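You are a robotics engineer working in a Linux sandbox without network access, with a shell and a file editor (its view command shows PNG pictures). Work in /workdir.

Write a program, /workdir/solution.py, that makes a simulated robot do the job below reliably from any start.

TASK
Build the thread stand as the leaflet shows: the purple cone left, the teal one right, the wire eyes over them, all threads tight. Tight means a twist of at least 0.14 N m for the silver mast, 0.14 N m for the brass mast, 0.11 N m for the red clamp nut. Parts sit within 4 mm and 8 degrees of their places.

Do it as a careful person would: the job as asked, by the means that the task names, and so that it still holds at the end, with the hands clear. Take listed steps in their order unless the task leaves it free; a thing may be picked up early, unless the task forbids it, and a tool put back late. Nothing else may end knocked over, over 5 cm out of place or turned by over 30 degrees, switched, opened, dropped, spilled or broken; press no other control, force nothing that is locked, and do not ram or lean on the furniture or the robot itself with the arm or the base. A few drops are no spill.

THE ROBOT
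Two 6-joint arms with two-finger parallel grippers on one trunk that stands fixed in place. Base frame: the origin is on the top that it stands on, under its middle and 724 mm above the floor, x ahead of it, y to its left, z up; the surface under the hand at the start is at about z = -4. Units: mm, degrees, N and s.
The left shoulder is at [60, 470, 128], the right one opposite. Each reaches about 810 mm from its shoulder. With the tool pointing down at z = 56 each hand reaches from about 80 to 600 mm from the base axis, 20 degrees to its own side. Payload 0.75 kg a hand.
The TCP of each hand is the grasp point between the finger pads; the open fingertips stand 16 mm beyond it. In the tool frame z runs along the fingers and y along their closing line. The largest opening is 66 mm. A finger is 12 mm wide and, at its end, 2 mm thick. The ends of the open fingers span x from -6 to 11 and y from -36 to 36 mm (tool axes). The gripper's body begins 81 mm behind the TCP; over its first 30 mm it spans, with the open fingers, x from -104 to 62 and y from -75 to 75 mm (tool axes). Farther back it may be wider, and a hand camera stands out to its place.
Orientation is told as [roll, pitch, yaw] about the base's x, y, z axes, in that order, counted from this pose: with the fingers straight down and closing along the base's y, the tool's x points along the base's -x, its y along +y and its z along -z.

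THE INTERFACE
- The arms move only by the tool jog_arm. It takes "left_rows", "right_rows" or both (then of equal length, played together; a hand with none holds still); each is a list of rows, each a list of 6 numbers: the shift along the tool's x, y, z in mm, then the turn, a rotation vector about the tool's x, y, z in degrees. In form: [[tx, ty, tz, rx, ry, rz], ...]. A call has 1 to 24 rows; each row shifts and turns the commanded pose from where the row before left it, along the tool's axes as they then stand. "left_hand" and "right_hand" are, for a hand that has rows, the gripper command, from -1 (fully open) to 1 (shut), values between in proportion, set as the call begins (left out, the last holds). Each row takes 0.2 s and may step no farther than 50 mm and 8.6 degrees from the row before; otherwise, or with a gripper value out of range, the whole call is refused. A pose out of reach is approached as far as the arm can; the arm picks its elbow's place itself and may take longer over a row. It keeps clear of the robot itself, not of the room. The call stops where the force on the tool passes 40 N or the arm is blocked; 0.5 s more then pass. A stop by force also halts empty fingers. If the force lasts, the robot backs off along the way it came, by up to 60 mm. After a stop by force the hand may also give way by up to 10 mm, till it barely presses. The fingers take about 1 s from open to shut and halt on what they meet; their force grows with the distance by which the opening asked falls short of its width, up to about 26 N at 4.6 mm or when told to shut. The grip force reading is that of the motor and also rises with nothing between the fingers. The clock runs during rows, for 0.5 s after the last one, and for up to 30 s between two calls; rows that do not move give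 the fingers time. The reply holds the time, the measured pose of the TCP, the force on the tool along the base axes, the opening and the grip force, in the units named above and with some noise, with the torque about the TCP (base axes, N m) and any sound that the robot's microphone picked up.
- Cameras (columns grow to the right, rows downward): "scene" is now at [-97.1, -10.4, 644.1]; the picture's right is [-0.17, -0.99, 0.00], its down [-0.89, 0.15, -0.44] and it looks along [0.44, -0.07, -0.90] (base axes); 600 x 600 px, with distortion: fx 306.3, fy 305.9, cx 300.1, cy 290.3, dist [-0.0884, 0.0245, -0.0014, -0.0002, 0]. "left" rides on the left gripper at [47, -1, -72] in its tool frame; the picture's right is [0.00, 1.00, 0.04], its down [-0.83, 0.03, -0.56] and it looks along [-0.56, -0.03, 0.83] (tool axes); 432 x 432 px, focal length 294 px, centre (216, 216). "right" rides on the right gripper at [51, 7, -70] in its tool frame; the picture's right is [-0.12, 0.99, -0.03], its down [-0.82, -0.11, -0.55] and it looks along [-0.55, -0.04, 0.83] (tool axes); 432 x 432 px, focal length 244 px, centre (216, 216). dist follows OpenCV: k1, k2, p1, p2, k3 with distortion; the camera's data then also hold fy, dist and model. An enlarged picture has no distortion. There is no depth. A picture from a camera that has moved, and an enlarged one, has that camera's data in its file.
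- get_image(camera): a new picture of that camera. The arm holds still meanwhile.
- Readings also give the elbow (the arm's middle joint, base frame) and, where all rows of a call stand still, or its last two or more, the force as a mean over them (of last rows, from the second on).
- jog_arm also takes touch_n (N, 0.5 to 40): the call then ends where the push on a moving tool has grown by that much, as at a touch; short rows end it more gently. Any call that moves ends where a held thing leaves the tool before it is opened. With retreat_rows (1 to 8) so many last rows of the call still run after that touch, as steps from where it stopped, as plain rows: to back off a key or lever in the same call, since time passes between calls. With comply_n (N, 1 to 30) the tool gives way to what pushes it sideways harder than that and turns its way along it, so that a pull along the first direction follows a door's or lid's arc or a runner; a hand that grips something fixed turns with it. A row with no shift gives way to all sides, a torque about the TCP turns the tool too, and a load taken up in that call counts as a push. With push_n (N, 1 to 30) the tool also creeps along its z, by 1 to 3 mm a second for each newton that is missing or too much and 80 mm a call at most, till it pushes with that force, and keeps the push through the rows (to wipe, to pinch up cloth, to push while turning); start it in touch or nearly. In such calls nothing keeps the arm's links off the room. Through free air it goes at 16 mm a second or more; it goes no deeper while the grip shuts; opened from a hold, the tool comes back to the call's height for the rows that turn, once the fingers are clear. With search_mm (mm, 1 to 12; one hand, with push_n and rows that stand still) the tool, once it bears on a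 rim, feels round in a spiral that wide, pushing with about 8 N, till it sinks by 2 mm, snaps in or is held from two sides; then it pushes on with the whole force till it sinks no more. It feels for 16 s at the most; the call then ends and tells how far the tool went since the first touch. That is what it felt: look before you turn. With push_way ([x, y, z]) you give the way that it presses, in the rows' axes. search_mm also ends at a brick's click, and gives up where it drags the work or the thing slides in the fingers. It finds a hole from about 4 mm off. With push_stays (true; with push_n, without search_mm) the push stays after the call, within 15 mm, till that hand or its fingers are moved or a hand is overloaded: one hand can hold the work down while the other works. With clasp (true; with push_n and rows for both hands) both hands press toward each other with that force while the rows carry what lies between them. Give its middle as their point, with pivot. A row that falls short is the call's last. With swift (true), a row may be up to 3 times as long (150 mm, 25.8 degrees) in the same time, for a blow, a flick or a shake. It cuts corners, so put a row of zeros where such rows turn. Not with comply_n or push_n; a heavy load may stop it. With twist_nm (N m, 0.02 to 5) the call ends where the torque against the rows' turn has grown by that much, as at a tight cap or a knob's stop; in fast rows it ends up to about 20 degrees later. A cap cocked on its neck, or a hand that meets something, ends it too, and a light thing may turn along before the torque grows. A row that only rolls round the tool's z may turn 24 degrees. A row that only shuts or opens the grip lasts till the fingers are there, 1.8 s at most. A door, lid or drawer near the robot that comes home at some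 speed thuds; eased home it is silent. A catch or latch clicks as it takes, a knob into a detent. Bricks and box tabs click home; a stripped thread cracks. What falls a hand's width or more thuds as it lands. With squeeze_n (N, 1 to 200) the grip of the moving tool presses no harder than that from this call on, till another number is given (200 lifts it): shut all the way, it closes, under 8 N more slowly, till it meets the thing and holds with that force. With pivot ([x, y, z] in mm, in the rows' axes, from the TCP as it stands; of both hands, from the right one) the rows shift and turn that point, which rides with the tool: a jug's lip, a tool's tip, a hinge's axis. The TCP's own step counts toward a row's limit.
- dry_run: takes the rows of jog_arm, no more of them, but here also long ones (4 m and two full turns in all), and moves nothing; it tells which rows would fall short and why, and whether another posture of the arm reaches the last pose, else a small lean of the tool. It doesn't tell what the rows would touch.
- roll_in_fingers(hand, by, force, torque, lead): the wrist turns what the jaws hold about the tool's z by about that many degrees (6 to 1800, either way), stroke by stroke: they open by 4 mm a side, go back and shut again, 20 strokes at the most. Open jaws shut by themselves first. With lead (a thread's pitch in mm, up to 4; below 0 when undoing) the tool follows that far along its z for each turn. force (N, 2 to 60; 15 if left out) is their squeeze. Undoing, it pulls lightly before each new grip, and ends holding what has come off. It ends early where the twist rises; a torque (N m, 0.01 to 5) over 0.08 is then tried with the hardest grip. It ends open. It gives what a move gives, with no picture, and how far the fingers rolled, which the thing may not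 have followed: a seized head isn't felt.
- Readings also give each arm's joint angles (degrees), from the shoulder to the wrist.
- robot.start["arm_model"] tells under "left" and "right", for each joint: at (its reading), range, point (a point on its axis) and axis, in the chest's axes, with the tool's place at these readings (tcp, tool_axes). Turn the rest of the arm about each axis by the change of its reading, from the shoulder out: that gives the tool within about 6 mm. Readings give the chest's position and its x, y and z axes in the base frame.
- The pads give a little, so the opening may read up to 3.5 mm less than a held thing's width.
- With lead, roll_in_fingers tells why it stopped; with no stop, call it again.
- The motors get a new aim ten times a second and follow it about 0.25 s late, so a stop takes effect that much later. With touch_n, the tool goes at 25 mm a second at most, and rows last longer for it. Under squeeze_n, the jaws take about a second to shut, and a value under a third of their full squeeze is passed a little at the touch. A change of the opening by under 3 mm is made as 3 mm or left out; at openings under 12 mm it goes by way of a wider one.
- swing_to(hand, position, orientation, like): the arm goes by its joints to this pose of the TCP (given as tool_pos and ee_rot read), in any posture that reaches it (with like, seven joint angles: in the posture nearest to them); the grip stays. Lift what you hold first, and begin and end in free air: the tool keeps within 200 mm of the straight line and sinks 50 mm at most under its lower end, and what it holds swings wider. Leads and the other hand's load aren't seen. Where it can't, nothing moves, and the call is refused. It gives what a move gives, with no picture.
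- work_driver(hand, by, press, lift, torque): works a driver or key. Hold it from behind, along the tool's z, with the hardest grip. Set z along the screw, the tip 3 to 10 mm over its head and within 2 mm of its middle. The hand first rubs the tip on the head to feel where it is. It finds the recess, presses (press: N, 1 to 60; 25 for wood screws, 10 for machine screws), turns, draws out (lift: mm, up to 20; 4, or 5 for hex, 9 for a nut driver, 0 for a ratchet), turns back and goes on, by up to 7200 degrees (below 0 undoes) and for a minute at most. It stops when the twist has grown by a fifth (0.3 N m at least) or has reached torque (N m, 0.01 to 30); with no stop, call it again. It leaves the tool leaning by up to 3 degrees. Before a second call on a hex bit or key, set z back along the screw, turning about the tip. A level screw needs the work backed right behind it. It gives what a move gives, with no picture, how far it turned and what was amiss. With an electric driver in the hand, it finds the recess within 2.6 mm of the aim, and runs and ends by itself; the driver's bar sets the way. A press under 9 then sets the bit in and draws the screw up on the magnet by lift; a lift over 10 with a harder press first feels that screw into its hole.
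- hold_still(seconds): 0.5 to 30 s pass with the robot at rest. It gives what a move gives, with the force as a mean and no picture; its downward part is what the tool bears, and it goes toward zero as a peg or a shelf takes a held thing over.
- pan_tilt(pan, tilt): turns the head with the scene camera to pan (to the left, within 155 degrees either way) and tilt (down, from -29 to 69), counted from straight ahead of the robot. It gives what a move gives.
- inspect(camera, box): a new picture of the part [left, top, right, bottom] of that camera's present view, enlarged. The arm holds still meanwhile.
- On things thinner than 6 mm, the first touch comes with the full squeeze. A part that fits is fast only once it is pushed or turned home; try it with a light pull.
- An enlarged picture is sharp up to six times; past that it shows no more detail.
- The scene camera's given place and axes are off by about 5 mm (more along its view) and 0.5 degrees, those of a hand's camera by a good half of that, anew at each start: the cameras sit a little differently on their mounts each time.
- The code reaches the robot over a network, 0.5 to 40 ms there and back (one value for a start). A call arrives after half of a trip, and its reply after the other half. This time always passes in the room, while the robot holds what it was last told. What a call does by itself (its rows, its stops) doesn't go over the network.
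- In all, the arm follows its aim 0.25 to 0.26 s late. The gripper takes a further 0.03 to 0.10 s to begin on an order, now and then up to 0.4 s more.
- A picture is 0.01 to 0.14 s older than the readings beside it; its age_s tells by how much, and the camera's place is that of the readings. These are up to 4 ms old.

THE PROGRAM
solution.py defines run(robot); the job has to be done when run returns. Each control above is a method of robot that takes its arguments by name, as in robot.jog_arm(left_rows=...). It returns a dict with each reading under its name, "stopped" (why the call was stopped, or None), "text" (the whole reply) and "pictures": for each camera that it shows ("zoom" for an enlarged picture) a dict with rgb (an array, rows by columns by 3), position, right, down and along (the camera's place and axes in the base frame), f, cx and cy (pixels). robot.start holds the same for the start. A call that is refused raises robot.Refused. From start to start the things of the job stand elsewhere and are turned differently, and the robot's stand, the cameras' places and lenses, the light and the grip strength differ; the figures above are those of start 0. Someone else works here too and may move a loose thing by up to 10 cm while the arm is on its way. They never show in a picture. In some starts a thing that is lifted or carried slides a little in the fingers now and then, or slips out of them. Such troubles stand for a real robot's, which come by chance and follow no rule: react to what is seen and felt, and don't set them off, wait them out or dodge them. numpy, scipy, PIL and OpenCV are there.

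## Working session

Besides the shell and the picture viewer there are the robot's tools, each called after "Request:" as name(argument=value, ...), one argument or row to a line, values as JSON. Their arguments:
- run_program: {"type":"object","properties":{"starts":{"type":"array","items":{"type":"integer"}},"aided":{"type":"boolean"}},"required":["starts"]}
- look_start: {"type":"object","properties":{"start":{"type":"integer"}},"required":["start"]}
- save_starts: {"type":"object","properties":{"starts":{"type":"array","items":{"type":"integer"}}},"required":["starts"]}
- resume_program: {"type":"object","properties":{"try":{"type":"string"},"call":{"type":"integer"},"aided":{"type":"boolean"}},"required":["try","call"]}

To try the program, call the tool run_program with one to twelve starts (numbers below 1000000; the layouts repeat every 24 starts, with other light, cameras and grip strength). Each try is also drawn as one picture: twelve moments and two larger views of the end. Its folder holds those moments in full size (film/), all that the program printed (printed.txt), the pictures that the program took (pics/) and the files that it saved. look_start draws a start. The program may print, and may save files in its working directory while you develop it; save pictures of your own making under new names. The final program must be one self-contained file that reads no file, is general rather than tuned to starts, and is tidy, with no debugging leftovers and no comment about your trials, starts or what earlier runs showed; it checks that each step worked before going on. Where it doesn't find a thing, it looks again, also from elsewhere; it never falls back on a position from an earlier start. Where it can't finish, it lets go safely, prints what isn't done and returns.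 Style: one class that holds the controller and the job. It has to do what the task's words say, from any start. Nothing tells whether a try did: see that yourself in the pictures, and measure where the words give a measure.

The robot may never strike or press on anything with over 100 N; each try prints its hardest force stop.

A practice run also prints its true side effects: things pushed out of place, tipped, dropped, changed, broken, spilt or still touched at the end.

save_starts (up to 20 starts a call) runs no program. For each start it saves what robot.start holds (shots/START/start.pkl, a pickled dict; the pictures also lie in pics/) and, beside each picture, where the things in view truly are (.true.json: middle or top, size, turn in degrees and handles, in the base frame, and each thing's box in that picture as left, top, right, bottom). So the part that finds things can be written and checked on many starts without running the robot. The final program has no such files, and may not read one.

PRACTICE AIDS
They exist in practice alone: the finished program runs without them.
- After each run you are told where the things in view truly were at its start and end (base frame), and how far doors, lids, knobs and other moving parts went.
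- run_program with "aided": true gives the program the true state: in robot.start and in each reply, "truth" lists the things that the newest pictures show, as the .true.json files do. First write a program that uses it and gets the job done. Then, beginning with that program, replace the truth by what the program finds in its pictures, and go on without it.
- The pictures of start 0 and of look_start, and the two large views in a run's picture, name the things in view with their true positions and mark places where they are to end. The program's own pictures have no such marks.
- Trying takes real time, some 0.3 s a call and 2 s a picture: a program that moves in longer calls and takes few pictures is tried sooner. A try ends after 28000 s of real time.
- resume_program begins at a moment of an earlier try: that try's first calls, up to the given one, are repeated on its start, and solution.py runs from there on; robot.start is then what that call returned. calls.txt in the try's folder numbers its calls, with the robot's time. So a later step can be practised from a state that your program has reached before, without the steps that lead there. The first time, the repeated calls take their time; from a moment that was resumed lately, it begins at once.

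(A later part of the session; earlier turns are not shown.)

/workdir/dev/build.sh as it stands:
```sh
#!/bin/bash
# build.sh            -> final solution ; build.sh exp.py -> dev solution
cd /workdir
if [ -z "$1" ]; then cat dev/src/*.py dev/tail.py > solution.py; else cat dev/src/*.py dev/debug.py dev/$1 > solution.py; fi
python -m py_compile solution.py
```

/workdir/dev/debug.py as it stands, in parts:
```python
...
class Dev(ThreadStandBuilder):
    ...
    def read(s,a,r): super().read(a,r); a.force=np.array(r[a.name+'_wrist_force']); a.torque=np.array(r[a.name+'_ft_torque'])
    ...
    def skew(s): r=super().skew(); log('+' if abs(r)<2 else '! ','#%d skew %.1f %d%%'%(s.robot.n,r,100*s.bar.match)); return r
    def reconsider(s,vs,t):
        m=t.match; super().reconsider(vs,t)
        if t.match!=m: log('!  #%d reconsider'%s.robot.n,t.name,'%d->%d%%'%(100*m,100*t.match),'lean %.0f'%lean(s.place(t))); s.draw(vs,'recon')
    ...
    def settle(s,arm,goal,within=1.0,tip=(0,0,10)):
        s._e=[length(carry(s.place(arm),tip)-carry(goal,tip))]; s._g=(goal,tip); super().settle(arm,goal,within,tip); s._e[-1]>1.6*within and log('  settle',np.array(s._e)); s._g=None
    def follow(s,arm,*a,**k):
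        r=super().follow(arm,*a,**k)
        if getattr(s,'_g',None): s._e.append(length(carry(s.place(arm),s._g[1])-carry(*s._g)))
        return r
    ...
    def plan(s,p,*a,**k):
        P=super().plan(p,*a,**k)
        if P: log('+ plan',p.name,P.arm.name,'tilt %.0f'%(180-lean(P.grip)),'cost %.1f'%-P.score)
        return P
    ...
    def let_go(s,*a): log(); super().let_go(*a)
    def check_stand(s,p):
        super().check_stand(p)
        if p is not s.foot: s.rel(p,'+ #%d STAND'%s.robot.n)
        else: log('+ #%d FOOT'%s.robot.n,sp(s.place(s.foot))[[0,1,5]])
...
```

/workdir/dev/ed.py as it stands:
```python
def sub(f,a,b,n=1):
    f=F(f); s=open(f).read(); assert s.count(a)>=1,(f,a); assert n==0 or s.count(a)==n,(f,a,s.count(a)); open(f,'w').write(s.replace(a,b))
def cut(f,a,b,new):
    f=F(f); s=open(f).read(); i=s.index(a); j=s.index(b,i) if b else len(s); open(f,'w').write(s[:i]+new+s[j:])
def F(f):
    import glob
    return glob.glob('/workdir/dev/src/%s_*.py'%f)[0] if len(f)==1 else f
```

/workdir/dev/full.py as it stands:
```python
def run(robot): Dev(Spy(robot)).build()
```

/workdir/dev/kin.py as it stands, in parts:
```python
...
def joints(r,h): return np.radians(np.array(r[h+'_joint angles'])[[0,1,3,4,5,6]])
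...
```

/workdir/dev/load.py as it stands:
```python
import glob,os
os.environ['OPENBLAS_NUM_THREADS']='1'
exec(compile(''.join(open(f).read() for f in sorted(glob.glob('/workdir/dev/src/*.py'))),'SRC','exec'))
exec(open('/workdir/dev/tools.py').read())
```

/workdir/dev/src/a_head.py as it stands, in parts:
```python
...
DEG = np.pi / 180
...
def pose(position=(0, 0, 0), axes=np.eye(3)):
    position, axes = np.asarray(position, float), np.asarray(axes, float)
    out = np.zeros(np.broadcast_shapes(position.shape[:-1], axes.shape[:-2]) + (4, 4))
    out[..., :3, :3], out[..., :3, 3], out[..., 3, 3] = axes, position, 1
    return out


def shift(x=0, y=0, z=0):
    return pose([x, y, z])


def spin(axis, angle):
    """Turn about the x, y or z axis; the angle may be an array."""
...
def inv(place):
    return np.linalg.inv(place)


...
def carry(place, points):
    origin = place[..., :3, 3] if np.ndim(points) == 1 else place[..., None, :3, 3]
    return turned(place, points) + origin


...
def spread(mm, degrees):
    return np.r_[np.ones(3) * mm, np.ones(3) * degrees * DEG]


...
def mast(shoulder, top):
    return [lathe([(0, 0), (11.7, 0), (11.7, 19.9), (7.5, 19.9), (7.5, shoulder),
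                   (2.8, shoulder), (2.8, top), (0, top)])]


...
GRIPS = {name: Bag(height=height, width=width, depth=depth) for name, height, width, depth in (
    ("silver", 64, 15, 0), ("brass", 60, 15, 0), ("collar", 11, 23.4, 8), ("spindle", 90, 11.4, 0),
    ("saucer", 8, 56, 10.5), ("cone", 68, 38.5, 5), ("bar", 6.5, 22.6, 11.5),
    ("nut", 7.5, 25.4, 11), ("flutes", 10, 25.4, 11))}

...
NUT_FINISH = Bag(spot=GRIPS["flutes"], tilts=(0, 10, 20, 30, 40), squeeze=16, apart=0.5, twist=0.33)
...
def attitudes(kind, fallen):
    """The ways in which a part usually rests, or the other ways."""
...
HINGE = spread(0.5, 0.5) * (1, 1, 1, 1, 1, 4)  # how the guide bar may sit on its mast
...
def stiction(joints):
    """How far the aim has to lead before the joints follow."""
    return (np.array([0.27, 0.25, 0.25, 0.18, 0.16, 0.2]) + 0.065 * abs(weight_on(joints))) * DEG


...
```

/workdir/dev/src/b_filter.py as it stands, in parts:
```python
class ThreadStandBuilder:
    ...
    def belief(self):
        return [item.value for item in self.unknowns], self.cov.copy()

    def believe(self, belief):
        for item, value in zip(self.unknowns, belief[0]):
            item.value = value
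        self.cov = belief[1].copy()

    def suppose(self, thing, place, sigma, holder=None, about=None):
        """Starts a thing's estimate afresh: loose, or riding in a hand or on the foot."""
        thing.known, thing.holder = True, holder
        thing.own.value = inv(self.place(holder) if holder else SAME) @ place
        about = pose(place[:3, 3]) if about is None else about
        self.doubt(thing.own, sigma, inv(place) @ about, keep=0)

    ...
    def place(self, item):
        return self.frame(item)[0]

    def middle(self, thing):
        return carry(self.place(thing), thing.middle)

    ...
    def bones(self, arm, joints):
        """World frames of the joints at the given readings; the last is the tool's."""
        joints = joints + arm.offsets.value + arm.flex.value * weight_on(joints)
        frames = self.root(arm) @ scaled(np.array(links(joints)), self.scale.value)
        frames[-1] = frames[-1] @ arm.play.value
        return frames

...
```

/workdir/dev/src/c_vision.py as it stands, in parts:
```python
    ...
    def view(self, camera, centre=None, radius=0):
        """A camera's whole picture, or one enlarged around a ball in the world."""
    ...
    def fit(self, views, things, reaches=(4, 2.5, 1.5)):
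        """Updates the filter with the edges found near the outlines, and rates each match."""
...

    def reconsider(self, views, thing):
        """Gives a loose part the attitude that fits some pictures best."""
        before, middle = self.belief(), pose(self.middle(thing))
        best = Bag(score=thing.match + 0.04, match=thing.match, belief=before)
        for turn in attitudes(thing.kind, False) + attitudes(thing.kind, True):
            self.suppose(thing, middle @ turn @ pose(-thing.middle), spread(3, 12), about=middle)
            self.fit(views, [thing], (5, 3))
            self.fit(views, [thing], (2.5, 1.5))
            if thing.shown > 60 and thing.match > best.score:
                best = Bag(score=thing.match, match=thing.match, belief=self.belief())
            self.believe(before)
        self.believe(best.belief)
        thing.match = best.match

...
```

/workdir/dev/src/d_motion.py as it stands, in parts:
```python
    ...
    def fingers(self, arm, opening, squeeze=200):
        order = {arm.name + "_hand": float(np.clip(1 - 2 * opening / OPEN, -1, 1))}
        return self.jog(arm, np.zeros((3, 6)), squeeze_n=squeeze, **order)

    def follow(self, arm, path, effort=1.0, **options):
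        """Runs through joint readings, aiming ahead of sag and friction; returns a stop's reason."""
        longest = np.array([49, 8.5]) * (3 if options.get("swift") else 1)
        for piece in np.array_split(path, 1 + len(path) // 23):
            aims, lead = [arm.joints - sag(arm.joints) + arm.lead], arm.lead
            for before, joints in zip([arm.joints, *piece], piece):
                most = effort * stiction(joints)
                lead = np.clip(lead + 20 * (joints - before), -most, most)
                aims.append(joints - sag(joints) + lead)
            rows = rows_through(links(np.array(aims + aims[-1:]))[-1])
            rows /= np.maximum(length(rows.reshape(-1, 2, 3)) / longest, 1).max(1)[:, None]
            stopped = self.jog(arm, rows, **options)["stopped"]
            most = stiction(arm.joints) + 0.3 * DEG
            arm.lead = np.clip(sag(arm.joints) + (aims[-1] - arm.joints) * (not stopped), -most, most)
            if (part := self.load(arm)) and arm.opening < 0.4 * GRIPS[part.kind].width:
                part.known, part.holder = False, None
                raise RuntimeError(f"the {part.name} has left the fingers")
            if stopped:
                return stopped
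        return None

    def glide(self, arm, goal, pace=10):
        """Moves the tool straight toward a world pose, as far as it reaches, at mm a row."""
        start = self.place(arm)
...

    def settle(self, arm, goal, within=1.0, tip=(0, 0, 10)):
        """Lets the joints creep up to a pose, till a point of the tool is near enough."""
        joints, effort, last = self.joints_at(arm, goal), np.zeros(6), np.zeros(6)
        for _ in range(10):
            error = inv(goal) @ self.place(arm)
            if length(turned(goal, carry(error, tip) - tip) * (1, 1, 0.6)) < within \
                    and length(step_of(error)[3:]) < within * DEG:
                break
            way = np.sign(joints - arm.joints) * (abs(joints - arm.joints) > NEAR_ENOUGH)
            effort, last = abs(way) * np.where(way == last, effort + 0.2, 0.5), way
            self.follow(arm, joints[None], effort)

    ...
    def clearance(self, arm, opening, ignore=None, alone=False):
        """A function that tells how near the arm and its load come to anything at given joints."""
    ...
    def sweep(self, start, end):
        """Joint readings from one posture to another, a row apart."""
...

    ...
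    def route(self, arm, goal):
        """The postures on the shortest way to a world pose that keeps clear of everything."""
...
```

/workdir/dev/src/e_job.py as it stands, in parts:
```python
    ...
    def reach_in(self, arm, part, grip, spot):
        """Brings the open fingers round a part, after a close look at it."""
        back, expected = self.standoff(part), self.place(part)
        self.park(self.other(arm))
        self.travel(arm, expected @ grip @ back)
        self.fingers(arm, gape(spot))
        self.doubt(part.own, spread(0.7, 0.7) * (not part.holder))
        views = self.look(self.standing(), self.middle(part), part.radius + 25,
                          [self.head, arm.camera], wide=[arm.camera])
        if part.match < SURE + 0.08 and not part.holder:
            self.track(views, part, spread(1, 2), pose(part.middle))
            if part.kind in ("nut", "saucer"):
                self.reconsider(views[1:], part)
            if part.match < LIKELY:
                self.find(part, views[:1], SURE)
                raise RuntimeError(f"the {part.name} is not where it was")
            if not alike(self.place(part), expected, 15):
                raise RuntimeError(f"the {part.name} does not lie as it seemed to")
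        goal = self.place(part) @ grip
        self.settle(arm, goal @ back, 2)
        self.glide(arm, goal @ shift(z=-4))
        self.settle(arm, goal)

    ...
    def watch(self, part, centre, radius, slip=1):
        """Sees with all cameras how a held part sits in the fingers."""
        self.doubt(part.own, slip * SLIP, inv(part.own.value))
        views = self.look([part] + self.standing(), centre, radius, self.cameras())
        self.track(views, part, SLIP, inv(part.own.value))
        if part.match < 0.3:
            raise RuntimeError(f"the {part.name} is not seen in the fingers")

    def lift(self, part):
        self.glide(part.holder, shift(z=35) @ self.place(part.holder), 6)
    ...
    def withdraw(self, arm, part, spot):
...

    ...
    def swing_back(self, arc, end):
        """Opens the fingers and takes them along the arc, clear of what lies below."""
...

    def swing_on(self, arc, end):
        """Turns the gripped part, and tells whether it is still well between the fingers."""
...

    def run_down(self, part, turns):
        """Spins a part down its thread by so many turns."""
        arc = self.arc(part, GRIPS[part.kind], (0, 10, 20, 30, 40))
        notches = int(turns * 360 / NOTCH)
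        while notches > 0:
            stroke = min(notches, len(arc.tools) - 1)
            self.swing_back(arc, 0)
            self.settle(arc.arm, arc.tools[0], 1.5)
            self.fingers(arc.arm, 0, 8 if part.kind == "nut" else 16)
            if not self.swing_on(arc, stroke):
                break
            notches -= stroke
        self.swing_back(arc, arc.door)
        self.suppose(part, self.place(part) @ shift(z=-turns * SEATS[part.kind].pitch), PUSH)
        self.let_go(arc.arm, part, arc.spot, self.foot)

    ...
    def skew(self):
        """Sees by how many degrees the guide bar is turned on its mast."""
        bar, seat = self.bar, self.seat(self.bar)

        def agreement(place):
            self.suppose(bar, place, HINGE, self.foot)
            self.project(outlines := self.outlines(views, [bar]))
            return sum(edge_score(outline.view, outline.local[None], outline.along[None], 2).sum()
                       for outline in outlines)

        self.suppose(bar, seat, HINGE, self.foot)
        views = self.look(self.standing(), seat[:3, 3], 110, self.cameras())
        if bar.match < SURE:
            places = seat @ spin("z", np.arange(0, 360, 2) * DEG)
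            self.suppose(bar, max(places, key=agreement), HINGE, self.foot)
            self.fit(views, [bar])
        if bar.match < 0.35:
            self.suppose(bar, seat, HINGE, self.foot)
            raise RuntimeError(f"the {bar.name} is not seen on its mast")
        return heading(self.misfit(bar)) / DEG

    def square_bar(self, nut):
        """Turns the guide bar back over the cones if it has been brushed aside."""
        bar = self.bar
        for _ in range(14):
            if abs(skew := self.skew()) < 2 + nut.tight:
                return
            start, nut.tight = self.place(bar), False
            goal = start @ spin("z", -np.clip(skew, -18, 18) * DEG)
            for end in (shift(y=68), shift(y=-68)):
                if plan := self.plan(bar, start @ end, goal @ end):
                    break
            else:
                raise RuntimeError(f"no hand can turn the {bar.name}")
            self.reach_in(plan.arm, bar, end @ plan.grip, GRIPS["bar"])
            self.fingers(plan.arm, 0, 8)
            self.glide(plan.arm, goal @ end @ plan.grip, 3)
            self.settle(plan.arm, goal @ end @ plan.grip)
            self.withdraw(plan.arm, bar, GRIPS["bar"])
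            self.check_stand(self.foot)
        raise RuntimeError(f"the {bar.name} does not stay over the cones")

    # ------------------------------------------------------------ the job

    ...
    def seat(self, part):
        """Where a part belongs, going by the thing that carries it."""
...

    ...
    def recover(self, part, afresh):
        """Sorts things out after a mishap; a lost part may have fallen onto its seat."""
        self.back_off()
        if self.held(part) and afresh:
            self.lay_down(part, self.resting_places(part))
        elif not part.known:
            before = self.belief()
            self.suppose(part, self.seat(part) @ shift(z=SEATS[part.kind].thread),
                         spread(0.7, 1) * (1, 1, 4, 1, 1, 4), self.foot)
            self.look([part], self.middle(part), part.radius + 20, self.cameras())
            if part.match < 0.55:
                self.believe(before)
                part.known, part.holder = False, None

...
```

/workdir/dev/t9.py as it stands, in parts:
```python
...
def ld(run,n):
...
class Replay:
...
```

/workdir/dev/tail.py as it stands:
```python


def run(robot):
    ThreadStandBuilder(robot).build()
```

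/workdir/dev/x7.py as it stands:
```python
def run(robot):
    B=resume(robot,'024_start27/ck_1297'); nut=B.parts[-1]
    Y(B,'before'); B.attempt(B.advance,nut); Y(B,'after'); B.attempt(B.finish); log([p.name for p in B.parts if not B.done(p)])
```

View /tmp/a.jpg

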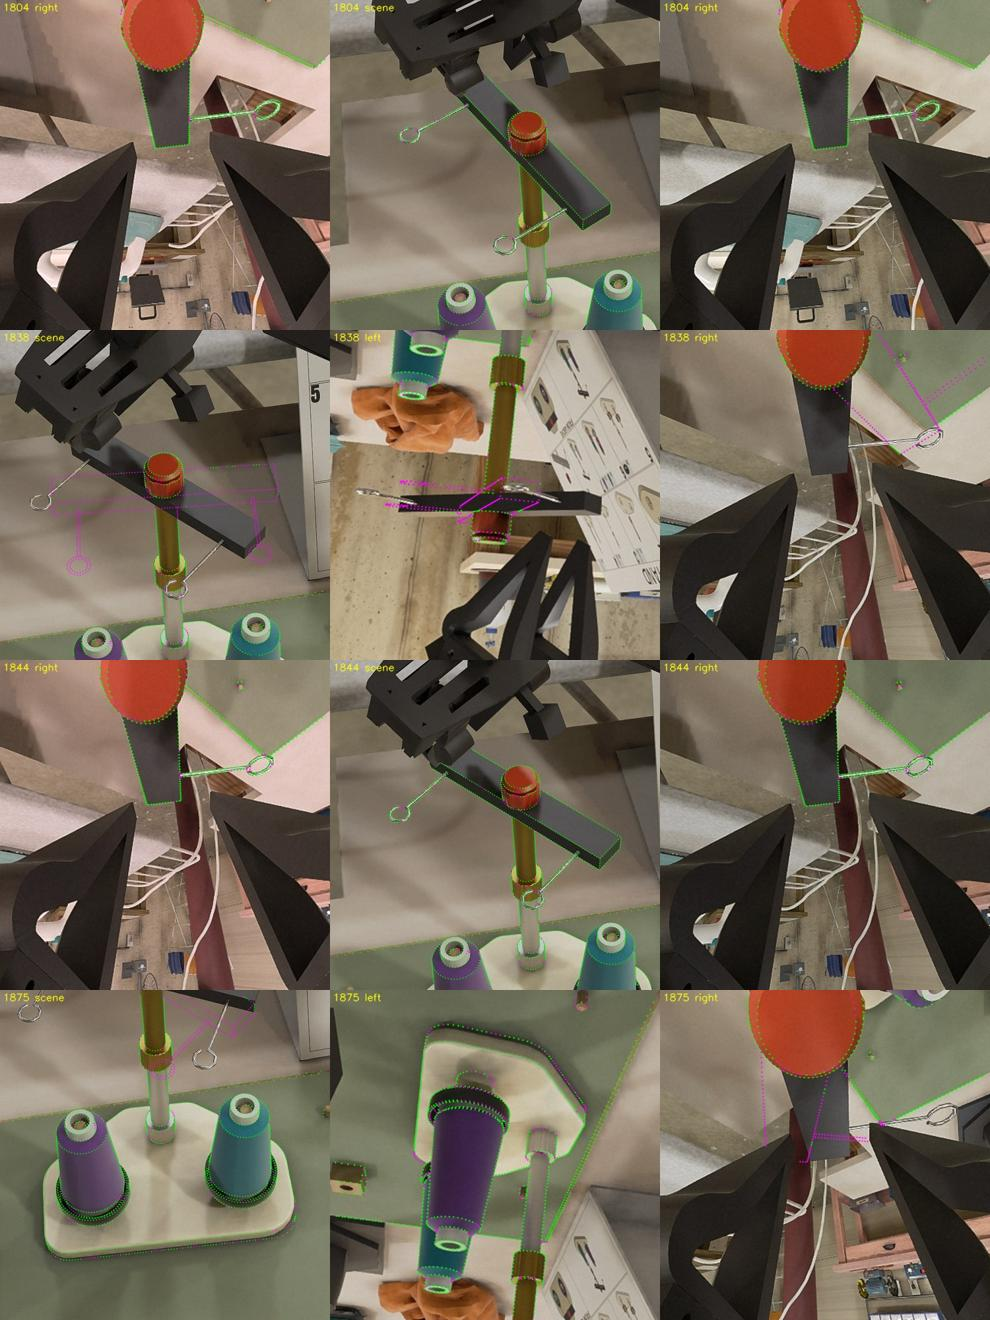

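```bash
cd /workdir/runs/025_start27; sed -n '1881,1892p' calls.txt | tr '\n' ';'; ls film; python -c "
from PIL import Image
import numpy as np,glob
ims=[np.array(Image.open(f).resize((1200,400))) for f in ['look_1881.jpg','look_1891.jpg']]
Image.fromarray(np.vstack(ims)).save('/tmp/a.jpg')"; grep -h "was \[" ../02[14]*/log.txt | grep "^!" | cut -c1-140
```

```text
1881 2122.3 s inspect;1882 2126.8 s dry_run;1883 2126.8 s dry_run;1884 2129.4 s jog_arm;1885 2133.0 s jog_arm;1886 2134.5 s jog_arm;1887 2138.7 s jog_arm;1888 2140.3 s jog_arm;1889 2140.3 s get_image;1890 2140.3 s inspect;1891 2140.4 s inspect;1892 2142.3 s jog_arm;00_0s.png
01_66s.png
02_140s.png
03_222s.png
04_343s.png
05_530s.png
06_810s.png
07_998s.png
08_1226s.png
09_1508s.png
10_1871s.png
11_2178s.png
!  #517 find saucer left True 84% [ -23. -267.    7.] lean 0 was [-11. 151.   7.]
!! #517 the saucer is not where it was ['mount', 'grasp', 'reach_in']
!  #597 find saucer scene True 79% [-14. 204.   7.] lean 0 was [ -24. -268.    6.]
```

View /tmp/a.jpg

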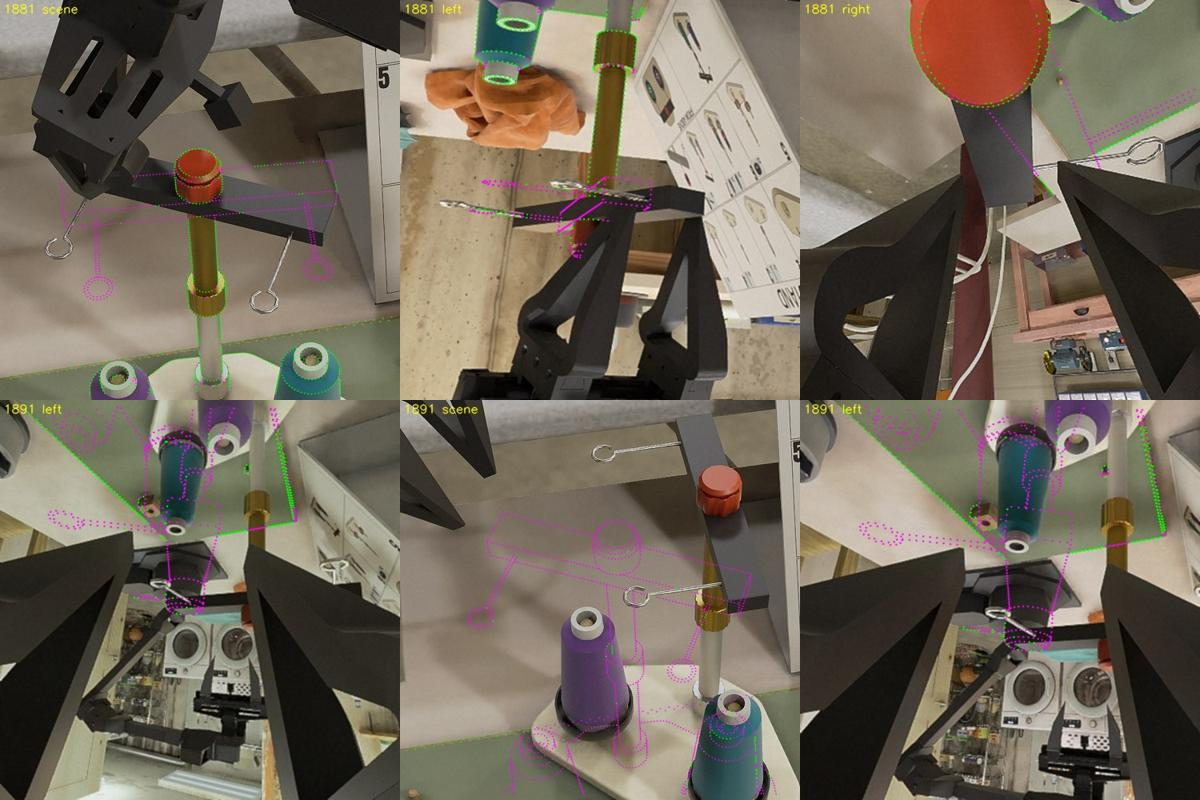

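```bash
cd /workdir && cat > dev/t10.py <<'E'
exec(open('/workdir/dev/t9.py').read())
run='025_start27'; B=ld(run,1746); R=B.arms[1]
d='/workdir/runs/'+run; fs=sorted(glob.glob(d+'/pics/*.json'),key=lambda f:int(os.path.basename(f).split('_')[0])); fs=[f for f in fs if 'true' not in f]
cs=[int(l.split()[0]) for l in open(d+'/calls.txt') if l.split()[3] in('inspect','get_image')]
B.robot=Replay(run); B.robot.f=dict(zip(cs[::-1],fs[::-1]))
for n in (1804,1838,1881):
    B.robot.n=n; B.view(R.camera); print(n,R.joints/DEG,B.place(R)[:3,3])
R.opening=40
B.suppose(B.bar,B.seat(B.bar)@spin('z',-25.2*DEG),HINGE,B.foot)
B.robot.n=1880; B.view(B.arms[0].camera)
way=B.route(R,B.bones(R,R.rest)[-1]); print(way/DEG)
g=B.clearance(R,40); j=R.joints
for w in way:
    p=B.sweep(j,w); j=w; print(len(p),g(p)); print(B.bones(R,p)[-1][:,:3,3].round()[:12].tolist())
E
python dev/t10.py
```

```text
1804 [ 64.1  41.3  31.8 -15.3  89.8  28. ] [128.9  13.1 258.5]
1838 [63.  40.6 33.8 -8.6 84.7 10.4] [124.7  29.5 256.5]
1881 [62.5 43.2 32.3 -1.5 86.  -5. ] [111.1  43.1 237.6]
[[ 24.9   2.9  73.6  14.9  88.8 -47.8]
 [-10.5 -27.3 112.9  30.1  95.1 -89.9]]
14 [  9.5  19.7  30.3  47.3  66.6 152.9 154.8 157.7 161.4 166.1 171.5 177.7 183.2 183.4]
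[[123.0, 21.0, 247.0], [133.0, -2.0, 256.0], [142.0, -25.0, 265.0], [148.0, -48.0, 273.0], [153.0, -71.0, 280.0], [157.0, -95.0, 287.0], [158.0, -117.0, 293.0], [159.0, -140.0, 298.0], [157.0, -162.0, 303.0], [154.0, -183.0, 307.0], [150.0, -203.0, 311.0], [144.0, -223.0, 314.0]]
9 [183.6 183.8 184.1 184.2 183.2 180.1 165.1 145.4 125.9]
[[119.0, -282.0, 313.0], [105.0, -303.0, 308.0], [91.0, -321.0, 302.0], [76.0, -337.0, 295.0], [60.0, -350.0, 287.0], [43.0, -361.0, 279.0], [27.0, -369.0, 270.0], [11.0, -375.0, 261.0], [-4.0, -379.0, 250.0]]
```

```bash
cd /workdir && python - <<'E'
exec(open('dev/ed.py').read())
sub('d','''    def follow(self, arm, path, effort=1.0, **options):
        """Runs through joint readings, aiming ahead of sag and friction; returns a stop's reason."""
''','''    def follow(self, arm, path, effort=1.0, strain=0.3, **options):
        """Runs through joint readings, aiming ahead of sag and friction; returns a stop's reason.

        A lag of more than so many degrees of strain is put down to a drift of the aim.
        """
''')
sub('d','stiction(arm.joints) + 0.3 * DEG','stiction(arm.joints) + strain * DEG')
sub('d','''        for _ in range(10):
            error = inv(goal)''','''        for count in range(10):
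            error = inv(goal)''')
sub('d','self.follow(arm, joints[None], effort)','self.follow(arm, joints[None], effort, 0.3 if count < 2 else 5)')
sub('e','''        goal = self.place(part) @ grip
        self.settle(arm, goal @ back, 2)''','''        if part.match < 0.3:
            raise RuntimeError(f"the {part.name} is not seen before the fingers")
        goal = self.place(part) @ grip
        self.settle(arm, goal @ back, 2)''')
sub('e','''        arc = self.arc(part, GRIPS[part.kind], (0, 10, 20, 30, 40))
''','''        spot = GRIPS["flutes" if part.kind == "nut" and turns < 4 else part.kind]
        arc = self.arc(part, spot, (0, 10, 20, 30, 40))
''')
sub('a','("flutes", 10, 25.4, 11)','("flutes", 11, 25.4, 11)')
cut('e','''    def square_bar(self, nut):''','''    # ------------------------------------------------------------ the job''','''    def slacken(self, nut):
        """Undoes the nut by one stroke, which frees the guide bar."""
        arc, nut.tight = self.arc(nut, NUT_FINISH.spot, NUT_FINISH.tilts), False
        self.swing_back(arc, len(arc.tools) - 1)
        self.settle(arc.arm, arc.tools[-1])
        self.fingers(arc.arm, 0)
        for notch in reversed(range(len(arc.tools) - 1)):
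            if not self.swing_on(arc, notch):
                break
        self.swing_back(arc, arc.door)
        self.let_go(arc.arm, nut, arc.spot, self.foot)

    def turn_bar(self, degrees):
        """Takes the loose guide bar beside the nut and turns it on its mast."""
        bar, start = self.bar, self.place(self.bar)
        goal = start @ spin("z", degrees * DEG)
        for beside in (shift(y=38), shift(y=-38)):
            if plan := self.plan(bar, start @ beside, goal @ beside):
                self.reach_in(plan.arm, bar, beside @ plan.grip, GRIPS["bar"])
                self.fingers(plan.arm, 0, 8)
                self.glide(plan.arm, goal @ beside @ plan.grip, 3)
                self.settle(plan.arm, goal @ beside @ plan.grip)
                self.suppose(bar, goal, HINGE, self.foot)
                self.withdraw(plan.arm, bar, GRIPS["bar"])
                self.check_stand(self.foot)
                return
        raise RuntimeError(f"no hand can turn the {bar.name}")

    def square_bar(self, nut):
        """Brings the guide bar back over the cones if it has been brushed aside."""
        for _ in range(14):
            if abs(skew := self.skew()) < (6 if nut.tight else 2.5):
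                return
            if nut.tight:
                self.slacken(nut)
            else:
                self.turn_bar(-np.clip(skew, -18, 18))
        raise RuntimeError(f"the {self.bar.name} does not stay over the cones")

''')
E
dev/build.sh x7.py
```

```text
(no output)
```

Request:
resume_program(
  try="024_start27",
  call=1297,
  aided=true,
)

```text
start 27: the program ran to its end; ended at 1955 s after 441 calls; force stops 0; side effects: none; picture: runs/027_start27/film.png
truly, at the start (base frame, mm): thread guide bar middle [126.0, -18.0, 9.0], turned 96.0 degrees; wooden spindle middle [109.0, 149.0, 63.0], turned 112.0 degrees; cone saucer middle [187.0, 152.0, 10.0], turned -102.0 degrees; purple serger cone middle [288.0, 209.0, 54.0], turned 111.0 degrees; wooden spindle middle [134.0, -197.0, 63.0], turned 145.0 degrees; cone saucer middle [189.0, -333.0, 10.0], turned 106.0 degrees; teal serger cone middle [295.0, -323.0, 54.0], turned -93.0 degrees; silver mast middle [290.0, -183.0, 62.0], turned 44.0 degrees; brass mast middle [269.0, 160.0, 63.0], turned -72.0 degrees; red clamp nut middle [209.0, -196.0, 12.0], turned -170.0 degrees; leaflet middle [486.0, -354.0, 124.0], turned -84.0 degrees; thread stand foot middle [254.0, -15.0, 20.0], turned -86.0 degrees; thread stand parts board middle [208.0, -18.0, 7.0], turned -86.0 degrees; iron heat dial middle [706.0, 23.0, 227.0], turned to 0.0 degrees (shut 0.0, open 270.0); iron middle [705.0, 38.0, 224.0], turned -86.0 degrees; ironing board middle [727.0, -271.0, -290.0], turned -86.0 degrees
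truly, at the end (base frame, mm): thread guide bar middle [264.0, -15.0, 224.0], turned -89.0 degrees; wooden spindle middle [225.0, 39.0, 78.0], turned 104.0 degrees; cone saucer middle [225.0, 40.0, 44.0], turned -125.0 degrees; purple serger cone middle [226.0, 39.0, 92.0], turned 66.0 degrees; wooden spindle middle [232.0, -76.0, 78.0], turned 175.0 degrees; cone saucer middle [233.0, -76.0, 44.0], turned -129.0 degrees; teal serger cone middle [232.0, -75.0, 92.0], turned -33.0 degrees; silver mast middle [291.0, -15.0, 77.0], turned -121.0 degrees; brass mast middle [291.0, -15.0, 182.0], turned -1.0 degrees; red clamp nut middle [291.0, -15.0, 239.0], turned 116.0 degrees; leaflet middle [486.0, -354.0, 124.0], turned -84.0 degrees; orange t-shirt middle [278.0, -681.0, 17.0], its own corners (two of the hem, then the upper outer ends) [[296.0, -687.0, -7.0], [258.0, -631.0, -7.0], [234.0, -597.0, -3.0], [349.0, -748.0, -8.0]], the middle of its top edge [269.0, -566.0, -7.0], 24% lying open
truly, parts that move: iron heat dial turns from 0 (shut) to 270 (open) degrees: 0 at the start, 0 to 0 on the way, 0 at the end
```

```bash
cd /workdir && grep -vE "look " runs/027_start27/log.txt | cut -c1-330 | head -70
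```

```text
before bar -110.0 nut -163.0 [290.0, -16.0, 240.0] brass 65.0 foot -88.0 0
== clamp nut #1298 t=1520 cpu=0
!  #1315 find guide bar scene False 40% [ 39.  28. 219.] lean 0 
== screw #1315 t=1528 cpu=18
!  #1318 skew -22.0 83%
+ plan guide bar left tilt 24 cost 4.3
+ #1342 FOOT [45.9 -2.4 -1.7]
!  #1345 skew -4.2 82%
+ plan guide bar left tilt 12 cost 3.1
+ #1370 FOOT [45.9 -2.3 -1.7]
+ #1373 skew -0.4 86%
== tighten #1373 t=1594 cpu=29
+ arc clamp nut right tilt 20 deg 150.0
 w24.9 T11 F10, w24.9 T6 F8, w24.9 T9 F8, w24.9 T7 F8, w24.9 T6 F8, w24.9 T11 F7, w24.9 T8 F7, w24.9 T13 F7, w24.9 T14 F7, w24.9 T20 F2, w25.1 T15 F7, w24.9 T11 F6, w23.9 T3 F7, w23.7 T17 F3, w23.7 T24 F6, w23.7 T30 F8, w23.8 T22 F9, w23.9 T23 F9, w24.5 T28 F10,
+ #1426 STAND clamp nut at [-0.   0.   0.6] tilt [-0.4 -0.2] foot [45.9 -2.4 -1.7] 79%
+ tighten clamp nut True n 19 w [23.7 23.7 23.8 23.9 24.5] T [24 31 22 23 29] median 13
!  #1429 skew 93.2 67%
+ arc clamp nut right tilt 10 deg 135.0
 w23.5 T-8 F11, w23.2 T-27 F10, w23.2 T-18 F10, w23.1 T-15 F10, w23.1 T-9 F7, w23.1 T-9 F7, w23.1 T-6 F6, w23.1 T-8 F3, w23.1 T-9 F4, w23.1 T-6 F14, w23.1 T-7 F10, w23.1 T-9 F8, w23.1 T-10 F12, w23.1 T-7 F12, w23.1 T-12 F13, w23.1 T-10 F2, w23.1 T-9 F1, w23.1 T-13 F10,
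+ #1478 STAND clamp nut at [-0.   0.1  0.8] tilt [-0.6 -0.2] foot [46.9 -2.5 -0.9] 79%
!  #1481 skew -86.7 81%
+ plan guide bar right tilt 24 cost 7.1
+ #1516 FOOT [47.  -2.4 -0.9]
!  #1519 skew -69.1 81%
+ plan guide bar right tilt 24 cost 6.1
  settle [2.3 2.3 2.3 2.3 2.1 2.4 2.5 2.4 2.4 2.3 2. ]
+ #1554 FOOT [47.  -2.4 -0.9]
!  #1557 skew -51.0 84%
+ plan guide bar right tilt 24 cost 5.7
+ #1579 FOOT [47.  -2.6 -1. ]
!  #1582 skew -32.8 84%
+ plan guide bar left tilt 24 cost 5.0
+ #1625 FOOT [47.  -2.5 -0.9]
!  #1628 skew -15.2 83%
+ plan guide bar left tilt 12 cost 3.5
+ #1654 FOOT [47.  -2.2 -1. ]
+ #1657 skew 0.1 86%
== tighten #1657 t=1876 cpu=71
+ arc clamp nut right tilt 20 deg 150.0
 w23.7 T7 F9, w23.7 T1 F10, w23.7 T7 F9, w23.7 T6 F7, w23.7 T1 F8, w23.7 T6 F6, w23.7 T1 F7, w23.7 T5 F6, w23.7 T5 F2, w23.7 T0 F6, w23.7 T9 F5, w23.7 T7 F5, w23.7 T5 F8, w23.5 T3 F7, w23.5 T10 F6, w23.7 T21 F7, w23.7 T26 F7, w23.8 T30 F9, w24.2 T26 F9,
+ #1717 STAND clamp nut at [0.1 0.  0.6] tilt [-0.3 -0.2] foot [47.  -2.6 -1. ] 77%
+ tighten clamp nut True n 19 w [23.5 23.7 23.7 23.8 24.2] T [10 21 26 31 27] median 6
+ #1720 skew -1.9 86%
after bar -89.0 nut 116.0 [291.0, -15.0, 239.0] brass -1.0 foot -87.0 0
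+ #1729 STAND purple cone at [0.9 0.6 0.4] tilt [ 0.  -0.2] foot [47.  -2.4 -0.9] 92%
+ #1735 STAND teal cone at [0.4 0.5 0.2] tilt [0. 0.] foot [47.  -2.6 -0.9] 92%
+ #1738 skew -1.9 82%
[]
```

```bash
cd /workdir && python - <<'E'
exec(open('dev/ed.py').read())
cut('c','''    def reconsider(self, views, thing):''','''            self.fit(views, [thing], (5, 3))''','''    def reconsider(self, views, thing, places):
        """Fits a thing afresh from several poses, and keeps the estimate that matches best."""
        before = self.belief()
        best = Bag(score=thing.match + 0.04, match=thing.match, belief=before)
        for place in places:
            self.suppose(thing, place, spread(3, 12), thing.holder, pose(carry(place, thing.middle)))
''')
sub('e','''                self.reconsider(views[1:], part)
''','''                turns = attitudes(part.kind, False) + attitudes(part.kind, True)
                self.reconsider(views[1:], part, pose(self.middle(part)) @ turns @ pose(-part.middle))
''')
sub('e','''            places = seat @ spin("z", np.arange(0, 360, 2) * DEG)
            self.suppose(bar, max(places, key=agreement), HINGE, self.foot)
            self.fit(views, [bar])
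        if bar.match < 0.35:
            self.suppose(bar, seat, HINGE, self.foot)
''','''            before = self.belief()
            best = max(seat @ spin("z", np.arange(0, 180, 2) * DEG), key=agreement)
            self.believe(before)
            self.reconsider(views, bar, best @ spin("z", np.array([0, np.pi])))
        if bar.match < 0.35:
''')
sub('dev/debug.py','def reconsider(s,vs,t):','def reconsider(s,vs,t,p):')
sub('dev/debug.py','super().reconsider(vs,t)','super().reconsider(vs,t,p)')
E
dev/build.sh full.py
```

```text
(no output)
```

Request:
run_program(
  starts=[48,56,67,58,50,57],
)

```text
start 48: the program ran to its end; ended at 1386 s after 1306 calls; force stops 0; side effects: none; picture: runs/028_start48/film.png
truly, at the start (base frame, mm): thread guide bar middle [148.0, -37.0, 13.0], turned 90.0 degrees; wooden spindle middle [150.0, 135.0, 67.0], turned 101.0 degrees; cone saucer middle [173.0, 233.0, 14.0], turned 70.0 degrees; purple serger cone middle [346.0, 271.0, 58.0], turned -178.0 degrees; wooden spindle middle [148.0, -208.0, 67.0], turned -121.0 degrees; cone saucer middle [189.0, -335.0, 14.0], turned 56.0 degrees; teal serger cone middle [276.0, -439.0, 15.0], turned 159.0 degrees; silver mast middle [304.0, -214.0, 65.0], turned 180.0 degrees; brass mast middle [333.0, 130.0, 66.0], turned -40.0 degrees; red clamp nut middle [151.0, -153.0, 16.0], turned 109.0 degrees; thread stand foot middle [280.0, -38.0, 24.0], turned -90.0 degrees; thread stand parts board middle [235.0, -37.0, 11.0], turned -90.0 degrees; leaflet middle [479.0, -399.0, 128.0], turned -90.0 degrees; iron heat dial middle [735.0, -36.0, 233.0], turned to 0.0 degrees (shut 0.0, open 270.0); iron middle [735.0, -21.0, 230.0], turned -90.0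 degrees
truly, at the end (base frame, mm): thread guide bar middle [289.0, -38.0, 226.0], turned -91.0 degrees; cone saucer middle [255.0, 19.0, 48.0], turned 113.0 degrees; purple serger cone middle [256.0, 18.0, 96.0], turned -47.0 degrees; cone saucer middle [253.0, -96.0, 48.0], turned -4.0 degrees; teal serger cone middle [252.0, -96.0, 96.0], turned 108.0 degrees; silver mast middle [316.0, -38.0, 81.0], turned 94.0 degrees; brass mast middle [316.0, -38.0, 184.0], turned -155.0 degrees; red clamp nut middle [316.0, -38.0, 241.0], turned -17.0 degrees; leaflet middle [479.0, -399.0, 128.0], turned -90.0 degrees; orange t-shirt middle [253.0, -702.0, 20.0], its own corners (two of the hem, then the upper outer ends) [[270.0, -712.0, -3.0], [236.0, -653.0, -3.0], [213.0, -616.0, 2.0], [318.0, -777.0, -4.0]], the middle of its top edge [253.0, -588.0, -3.0], 24% lying open; thread stand foot middle [280.0, -38.0, 24.0], turned -91.0 degrees; thread stand parts board middle [235.0, -37.0, 11.0], turned -90.0 degrees
truly, parts that move: iron heat dial turns from 0 (shut) to 270 (open) degrees: 0 at the start, 0 to 0 on the way, 0 at the end
Mishap: the purple cone has left the fingers.

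start 56: the program ran to its end; ended at 1304 s after 1127 calls; force stops 0; side effects: none; picture: runs/028_start56/film.png
truly, at the start (base frame, mm): thread guide bar middle [157.0, 7.0, 9.0], turned 96.0 degrees; wooden spindle middle [112.0, 168.0, 63.0], turned -78.0 degrees; cone saucer middle [188.0, 355.0, 5.0], turned 92.0 degrees; purple serger cone middle [171.0, 235.0, 54.0], turned 137.0 degrees; wooden spindle middle [187.0, -170.0, 63.0], turned -117.0 degrees; cone saucer middle [240.0, -312.0, 8.0], turned -168.0 degrees; teal serger cone middle [371.0, -242.0, 54.0], turned 79.0 degrees; silver mast middle [295.0, 164.0, 62.0], turned -49.0 degrees; brass mast middle [365.0, -120.0, 63.0], turned 122.0 degrees; red clamp nut middle [285.0, -208.0, 12.0], turned 70.0 degrees; thread stand foot middle [278.0, 27.0, 21.0], turned -78.0 degrees; thread stand parts board middle [234.0, 18.0, 7.0], turned -78.0 degrees; leaflet middle [563.0, -284.0, 124.0], turned -79.0 degrees; iron heat dial middle [721.0, 130.0, 232.0], turned to 0.0 degrees (shut 0.0, open 270.0)
truly, at the end (base frame, mm): thread guide bar middle [292.0, 32.0, 224.0], turned -79.0 degrees; cone saucer middle [248.0, 81.0, 45.0], turned -93.0 degrees; purple serger cone middle [247.0, 82.0, 92.0], turned 127.0 degrees; wooden spindle middle [270.0, -32.0, 79.0], turned -67.0 degrees; cone saucer middle [269.0, -32.0, 45.0], turned -78.0 degrees; teal serger cone middle [270.0, -33.0, 92.0], turned 142.0 degrees; silver mast middle [320.0, 37.0, 77.0], turned -113.0 degrees; brass mast middle [320.0, 37.0, 182.0], turned 77.0 degrees; red clamp nut middle [320.0, 37.0, 239.0], turned 103.0 degrees; orange t-shirt middle [399.0, -628.0, 18.0], its own corners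 (two of the hem, then the upper outer ends) [[418.0, -632.0, -7.0], [372.0, -582.0, -7.0], [343.0, -552.0, -3.0], [479.0, -685.0, -7.0]], the middle of its top edge [373.0, -516.0, -7.0], 24% lying open; leaflet middle [563.0, -284.0, 124.0], turned -79.0 degrees; thread stand foot middle [285.0, 30.0, 21.0], turned -79.0 degrees
truly, parts that move: iron heat dial turns from 0 (shut) to 270 (open) degrees: 0 at the start, 0 to 0 on the way, 0 at the end

start 67: the program ran to its end; ended at 1592 s after 1384 calls; force stops 0; side effects: none; picture: runs/028_start67/film.png
truly, at the start (base frame, mm): thread guide bar middle [165.0, -17.0, 10.0], turned 93.0 degrees; wooden spindle middle [143.0, 145.0, 64.0], turned -107.0 degrees; cone saucer middle [277.0, 305.0, 8.0], turned -159.0 degrees; purple serger cone middle [240.0, 221.0, 55.0], turned 126.0 degrees; wooden spindle middle [160.0, -199.0, 64.0], turned -145.0 degrees; cone saucer middle [238.0, -354.0, 7.0], turned -61.0 degrees; teal serger cone middle [334.0, -273.0, 55.0], turned -134.0 degrees; silver mast middle [315.0, 153.0, 63.0], turned -81.0 degrees; brass mast middle [324.0, -193.0, 64.0], turned -152.0 degrees; red clamp nut middle [98.0, -132.0, 8.0], turned -156.0 degrees; thread stand foot middle [283.0, -21.0, 22.0], turned -87.0 degrees; thread stand parts board middle [237.0, -23.0, 8.0], turned -87.0 degrees; leaflet middle [501.0, -370.0, 126.0], turned -87.0 degrees; iron heat dial middle [737.0, 7.0, 232.0], turned to 0.0 degrees (shut 0.0, open 270.0); iron middle [736.0, 22.0, 229.0], turned -87.0 degrees
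truly, at the end (base frame, mm): thread guide bar middle [292.0, -21.0, 225.0], turned -88.0 degrees; wooden spindle middle [255.0, 35.0, 80.0], turned -115.0 degrees; cone saucer middle [256.0, 35.0, 46.0], turned 9.0 degrees; purple serger cone middle [256.0, 34.0, 94.0], turned 95.0 degrees; cone saucer middle [258.0, -81.0, 46.0], turned 78.0 degrees; teal serger cone middle [257.0, -81.0, 94.0], turned -75.0 degrees; silver mast middle [319.0, -20.0, 78.0], turned -21.0 degrees; brass mast middle [319.0, -20.0, 183.0], turned -51.0 degrees; red clamp nut middle [319.0, -20.0, 240.0], turned -175.0 degrees; leaflet middle [501.0, -370.0, 126.0], turned -87.0 degrees; orange t-shirt middle [292.0, -687.0, 19.0], its own corners (two of the hem, then the upper outer ends) [[310.0, -694.0, -6.0], [274.0, -637.0, -6.0], [250.0, -602.0, -2.0], [362.0, -756.0, -6.0]], the middle of its top edge [286.0, -572.0, -6.0], 24% lying open; thread stand foot middle [283.0, -22.0, 22.0], turned -88.0 degrees
truly, parts that move: iron heat dial turns from 0 (shut) to 270 (open) degrees: 0 at the start, 0 to 0 on the way, 0 at the end
Mishap: the guide bar has left the fingers.
Mishap: the clamp nut is not where it was.

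start 58: the program ran to its end; ended at 1358 s after 1324 calls; force stops 0; side effects: none; picture: runs/028_start58/film.png
truly, at the start (base frame, mm): thread guide bar middle [140.0, -131.0, 7.0], turned -88.0 degrees; wooden spindle middle [130.0, 85.0, 59.0], turned -163.0 degrees; cone saucer middle [352.0, 219.0, 3.0], turned 75.0 degrees; purple serger cone middle [230.0, 212.0, 51.0], turned -137.0 degrees; wooden spindle middle [165.0, -226.0, 59.0], turned 72.0 degrees; cone saucer middle [229.0, -311.0, 8.0], turned 116.0 degrees; teal serger cone middle [311.0, -446.0, 9.0], turned 2.0 degrees; silver mast middle [306.0, 120.0, 58.0], turned 173.0 degrees; brass mast middle [344.0, -180.0, 59.0], turned -105.0 degrees; red clamp nut middle [216.0, -246.0, 10.0], turned 150.0 degrees; leaflet middle [521.0, -432.0, 123.0], turned -84.0 degrees; thread stand foot middle [275.0, -46.0, 18.0], turned -84.0 degrees; thread stand parts board middle [231.0, -51.0, 5.0], turned -84.0 degrees
truly, at the end (base frame, mm): thread guide bar middle [284.0, -47.0, 215.0], turned -85.0 degrees; wooden spindle middle [246.0, 6.0, 74.0], turned -161.0 degrees; cone saucer middle [245.0, 6.0, 41.0], turned 31.0 degrees; purple serger cone middle [246.0, 7.0, 88.0], turned -89.0 degrees; cone saucer middle [257.0, -106.0, 41.0], turned 80.0 degrees; teal serger cone middle [256.0, -107.0, 88.0], turned 124.0 degrees; silver mast middle [311.0, -44.0, 73.0], turned 179.0 degrees; brass mast middle [311.0, -44.0, 174.0], turned -32.0 degrees; red clamp nut middle [311.0, -44.0, 230.0], turned -127.0 degrees; leaflet middle [521.0, -432.0, 123.0], turned -84.0 degrees; orange t-shirt middle [322.0, -707.0, 14.0], its own corners (two of the hem, then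 the upper outer ends) [[339.0, -716.0, -9.0], [298.0, -661.0, -9.0], [272.0, -627.0, -4.0], [394.0, -777.0, -9.0]], the middle of its top edge [309.0, -594.0, -8.0], 25% lying open; thread stand foot middle [276.0, -47.0, 18.0], turned -85.0 degrees; thread stand parts board middle [231.0, -51.0, 5.0], turned -84.0 degrees
truly, parts that move: iron heat dial turns from 0 (shut) to 270 (open) degrees: 0 at the start, 0 to 0 on the way, 0 at the end

start 50: the program ran to its end; ended at 1321 s after 1188 calls; force stops 0; side effects: none; picture: runs/028_start50/film.png
truly, at the start (base frame, mm): thread guide bar middle [141.0, -95.0, 15.0], turned 102.0 degrees; wooden spindle middle [75.0, 82.0, 71.0], turned 73.0 degrees; cone saucer middle [187.0, 259.0, 15.0], turned -147.0 degrees; purple serger cone middle [195.0, 72.0, 62.0], turned 121.0 degrees; wooden spindle middle [185.0, -268.0, 71.0], turned 128.0 degrees; cone saucer middle [202.0, -330.0, 16.0], turned 50.0 degrees; teal serger cone middle [377.0, -314.0, 62.0], turned -160.0 degrees; silver mast middle [294.0, 89.0, 70.0], turned 43.0 degrees; brass mast middle [344.0, -186.0, 71.0], turned 105.0 degrees; red clamp nut middle [313.0, -358.0, 18.0], turned 90.0 degrees; leaflet middle [555.0, -347.0, 130.0], turned -75.0 degrees; thread stand foot middle [274.0, -61.0, 27.0], turned -76.0 degrees; thread stand parts board middle [228.0, -73.0, 13.0], turned -76.0 degrees
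truly, at the end (base frame, mm): thread guide bar middle [282.0, -60.0, 237.0], turned -77.0 degrees; wooden spindle middle [235.0, -10.0, 87.0], turned 85.0 degrees; cone saucer middle [234.0, -10.0, 52.0], turned 161.0 degrees; purple serger cone middle [235.0, -11.0, 101.0], turned 125.0 degrees; wooden spindle middle [262.0, -126.0, 87.0], turned 173.0 degrees; cone saucer middle [262.0, -125.0, 52.0], turned 47.0 degrees; teal serger cone middle [262.0, -126.0, 101.0], turned -92.0 degrees; silver mast middle [310.0, -53.0, 85.0], turned -49.0 degrees; brass mast middle [310.0, -53.0, 194.0], turned 19.0 degrees; red clamp nut middle [310.0, -53.0, 253.0], turned 25.0 degrees; leaflet middle [555.0, -347.0, 130.0], turned -75.0 degrees; thread stand parts board middle [228.0, -73.0, 13.0], turned -76.0 degrees; thread stand foot middle [274.0, -62.0, 27.0], turned -76.0 degrees; orange t-shirt middle [411.0, -714.0, 23.0], its own corners (two of the hem, then the upper outer ends) [[430.0, -717.0, -2.0], [383.0, -669.0, -2.0], [353.0, -639.0, 2.0], [493.0, -768.0, -2.0]], the middle of its top edge [383.0, -603.0, -1.0], 24% lying open
truly, parts that move: iron heat dial turns from 0 (shut) to 270 (open) degrees: 0 at the start, 0 to 0 on the way, 0 at the end

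start 57: the program ran to its end; ended at 1430 s after 1277 calls; force stops 0; side effects: none; picture: runs/028_start57/film.png
truly, at the start (base frame, mm): thread guide bar middle [137.0, -47.0, 10.0], turned 96.0 degrees; wooden spindle middle [144.0, 144.0, 66.0], turned 93.0 degrees; cone saucer middle [353.0, 176.0, 9.0], turned -176.0 degrees; purple serger cone middle [297.0, -318.0, 56.0], turned 41.0 degrees; wooden spindle middle [154.0, -213.0, 66.0], turned 88.0 degrees; cone saucer middle [212.0, -352.0, 11.0], turned 4.0 degrees; teal serger cone middle [287.0, 254.0, 56.0], turned 18.0 degrees; silver mast middle [300.0, 133.0, 64.0], turned -171.0 degrees; brass mast middle [327.0, -197.0, 65.0], turned 74.0 degrees; red clamp nut middle [212.0, -238.0, 14.0], turned 105.0 degrees; thread stand foot middle [273.0, -26.0, 22.0], turned -85.0 degrees; thread stand parts board middle [226.0, -30.0, 8.0], turned -85.0 degrees; leaflet middle [511.0, -390.0, 125.0], turned -86.0 degrees; iron heat dial middle [724.0, 18.0, 230.0], turned to 0.0 degrees (shut 0.0, open 270.0); iron middle [723.0, 33.0, 227.0], turned -85.0 degrees
truly, at the end (base frame, mm): thread guide bar middle [282.0, -25.0, 229.0], turned -86.0 degrees; cone saucer middle [241.0, 31.0, 46.0], turned 147.0 degrees; purple serger cone middle [241.0, 32.0, 95.0], turned 36.0 degrees; cone saucer middle [252.0, -86.0, 46.0], turned -47.0 degrees; teal serger cone middle [251.0, -87.0, 95.0], turned 29.0 degrees; silver mast middle [310.0, -23.0, 80.0], turned -5.0 degrees; brass mast middle [310.0, -23.0, 186.0], turned -104.0 degrees; red clamp nut middle [310.0, -23.0, 245.0], turned -75.0 degrees; leaflet middle [511.0, -390.0, 125.0], turned -86.0 degrees; orange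 t-shirt middle [306.0, -692.0, 19.0], its own corners (two of the hem, then the upper outer ends) [[324.0, -698.0, -6.0], [285.0, -643.0, -6.0], [261.0, -609.0, -2.0], [378.0, -758.0, -6.0]], the middle of its top edge [295.0, -578.0, -6.0], 24% lying open; thread stand foot middle [273.0, -26.0, 22.0], turned -85.0 degrees; thread stand parts board middle [226.0, -30.0, 8.0], turned -85.0 degrees
truly, parts that move: iron heat dial turns from 0 (shut) to 270 (open) degrees: 0 at the start, 0 to 0 on the way, 0 at the end
```

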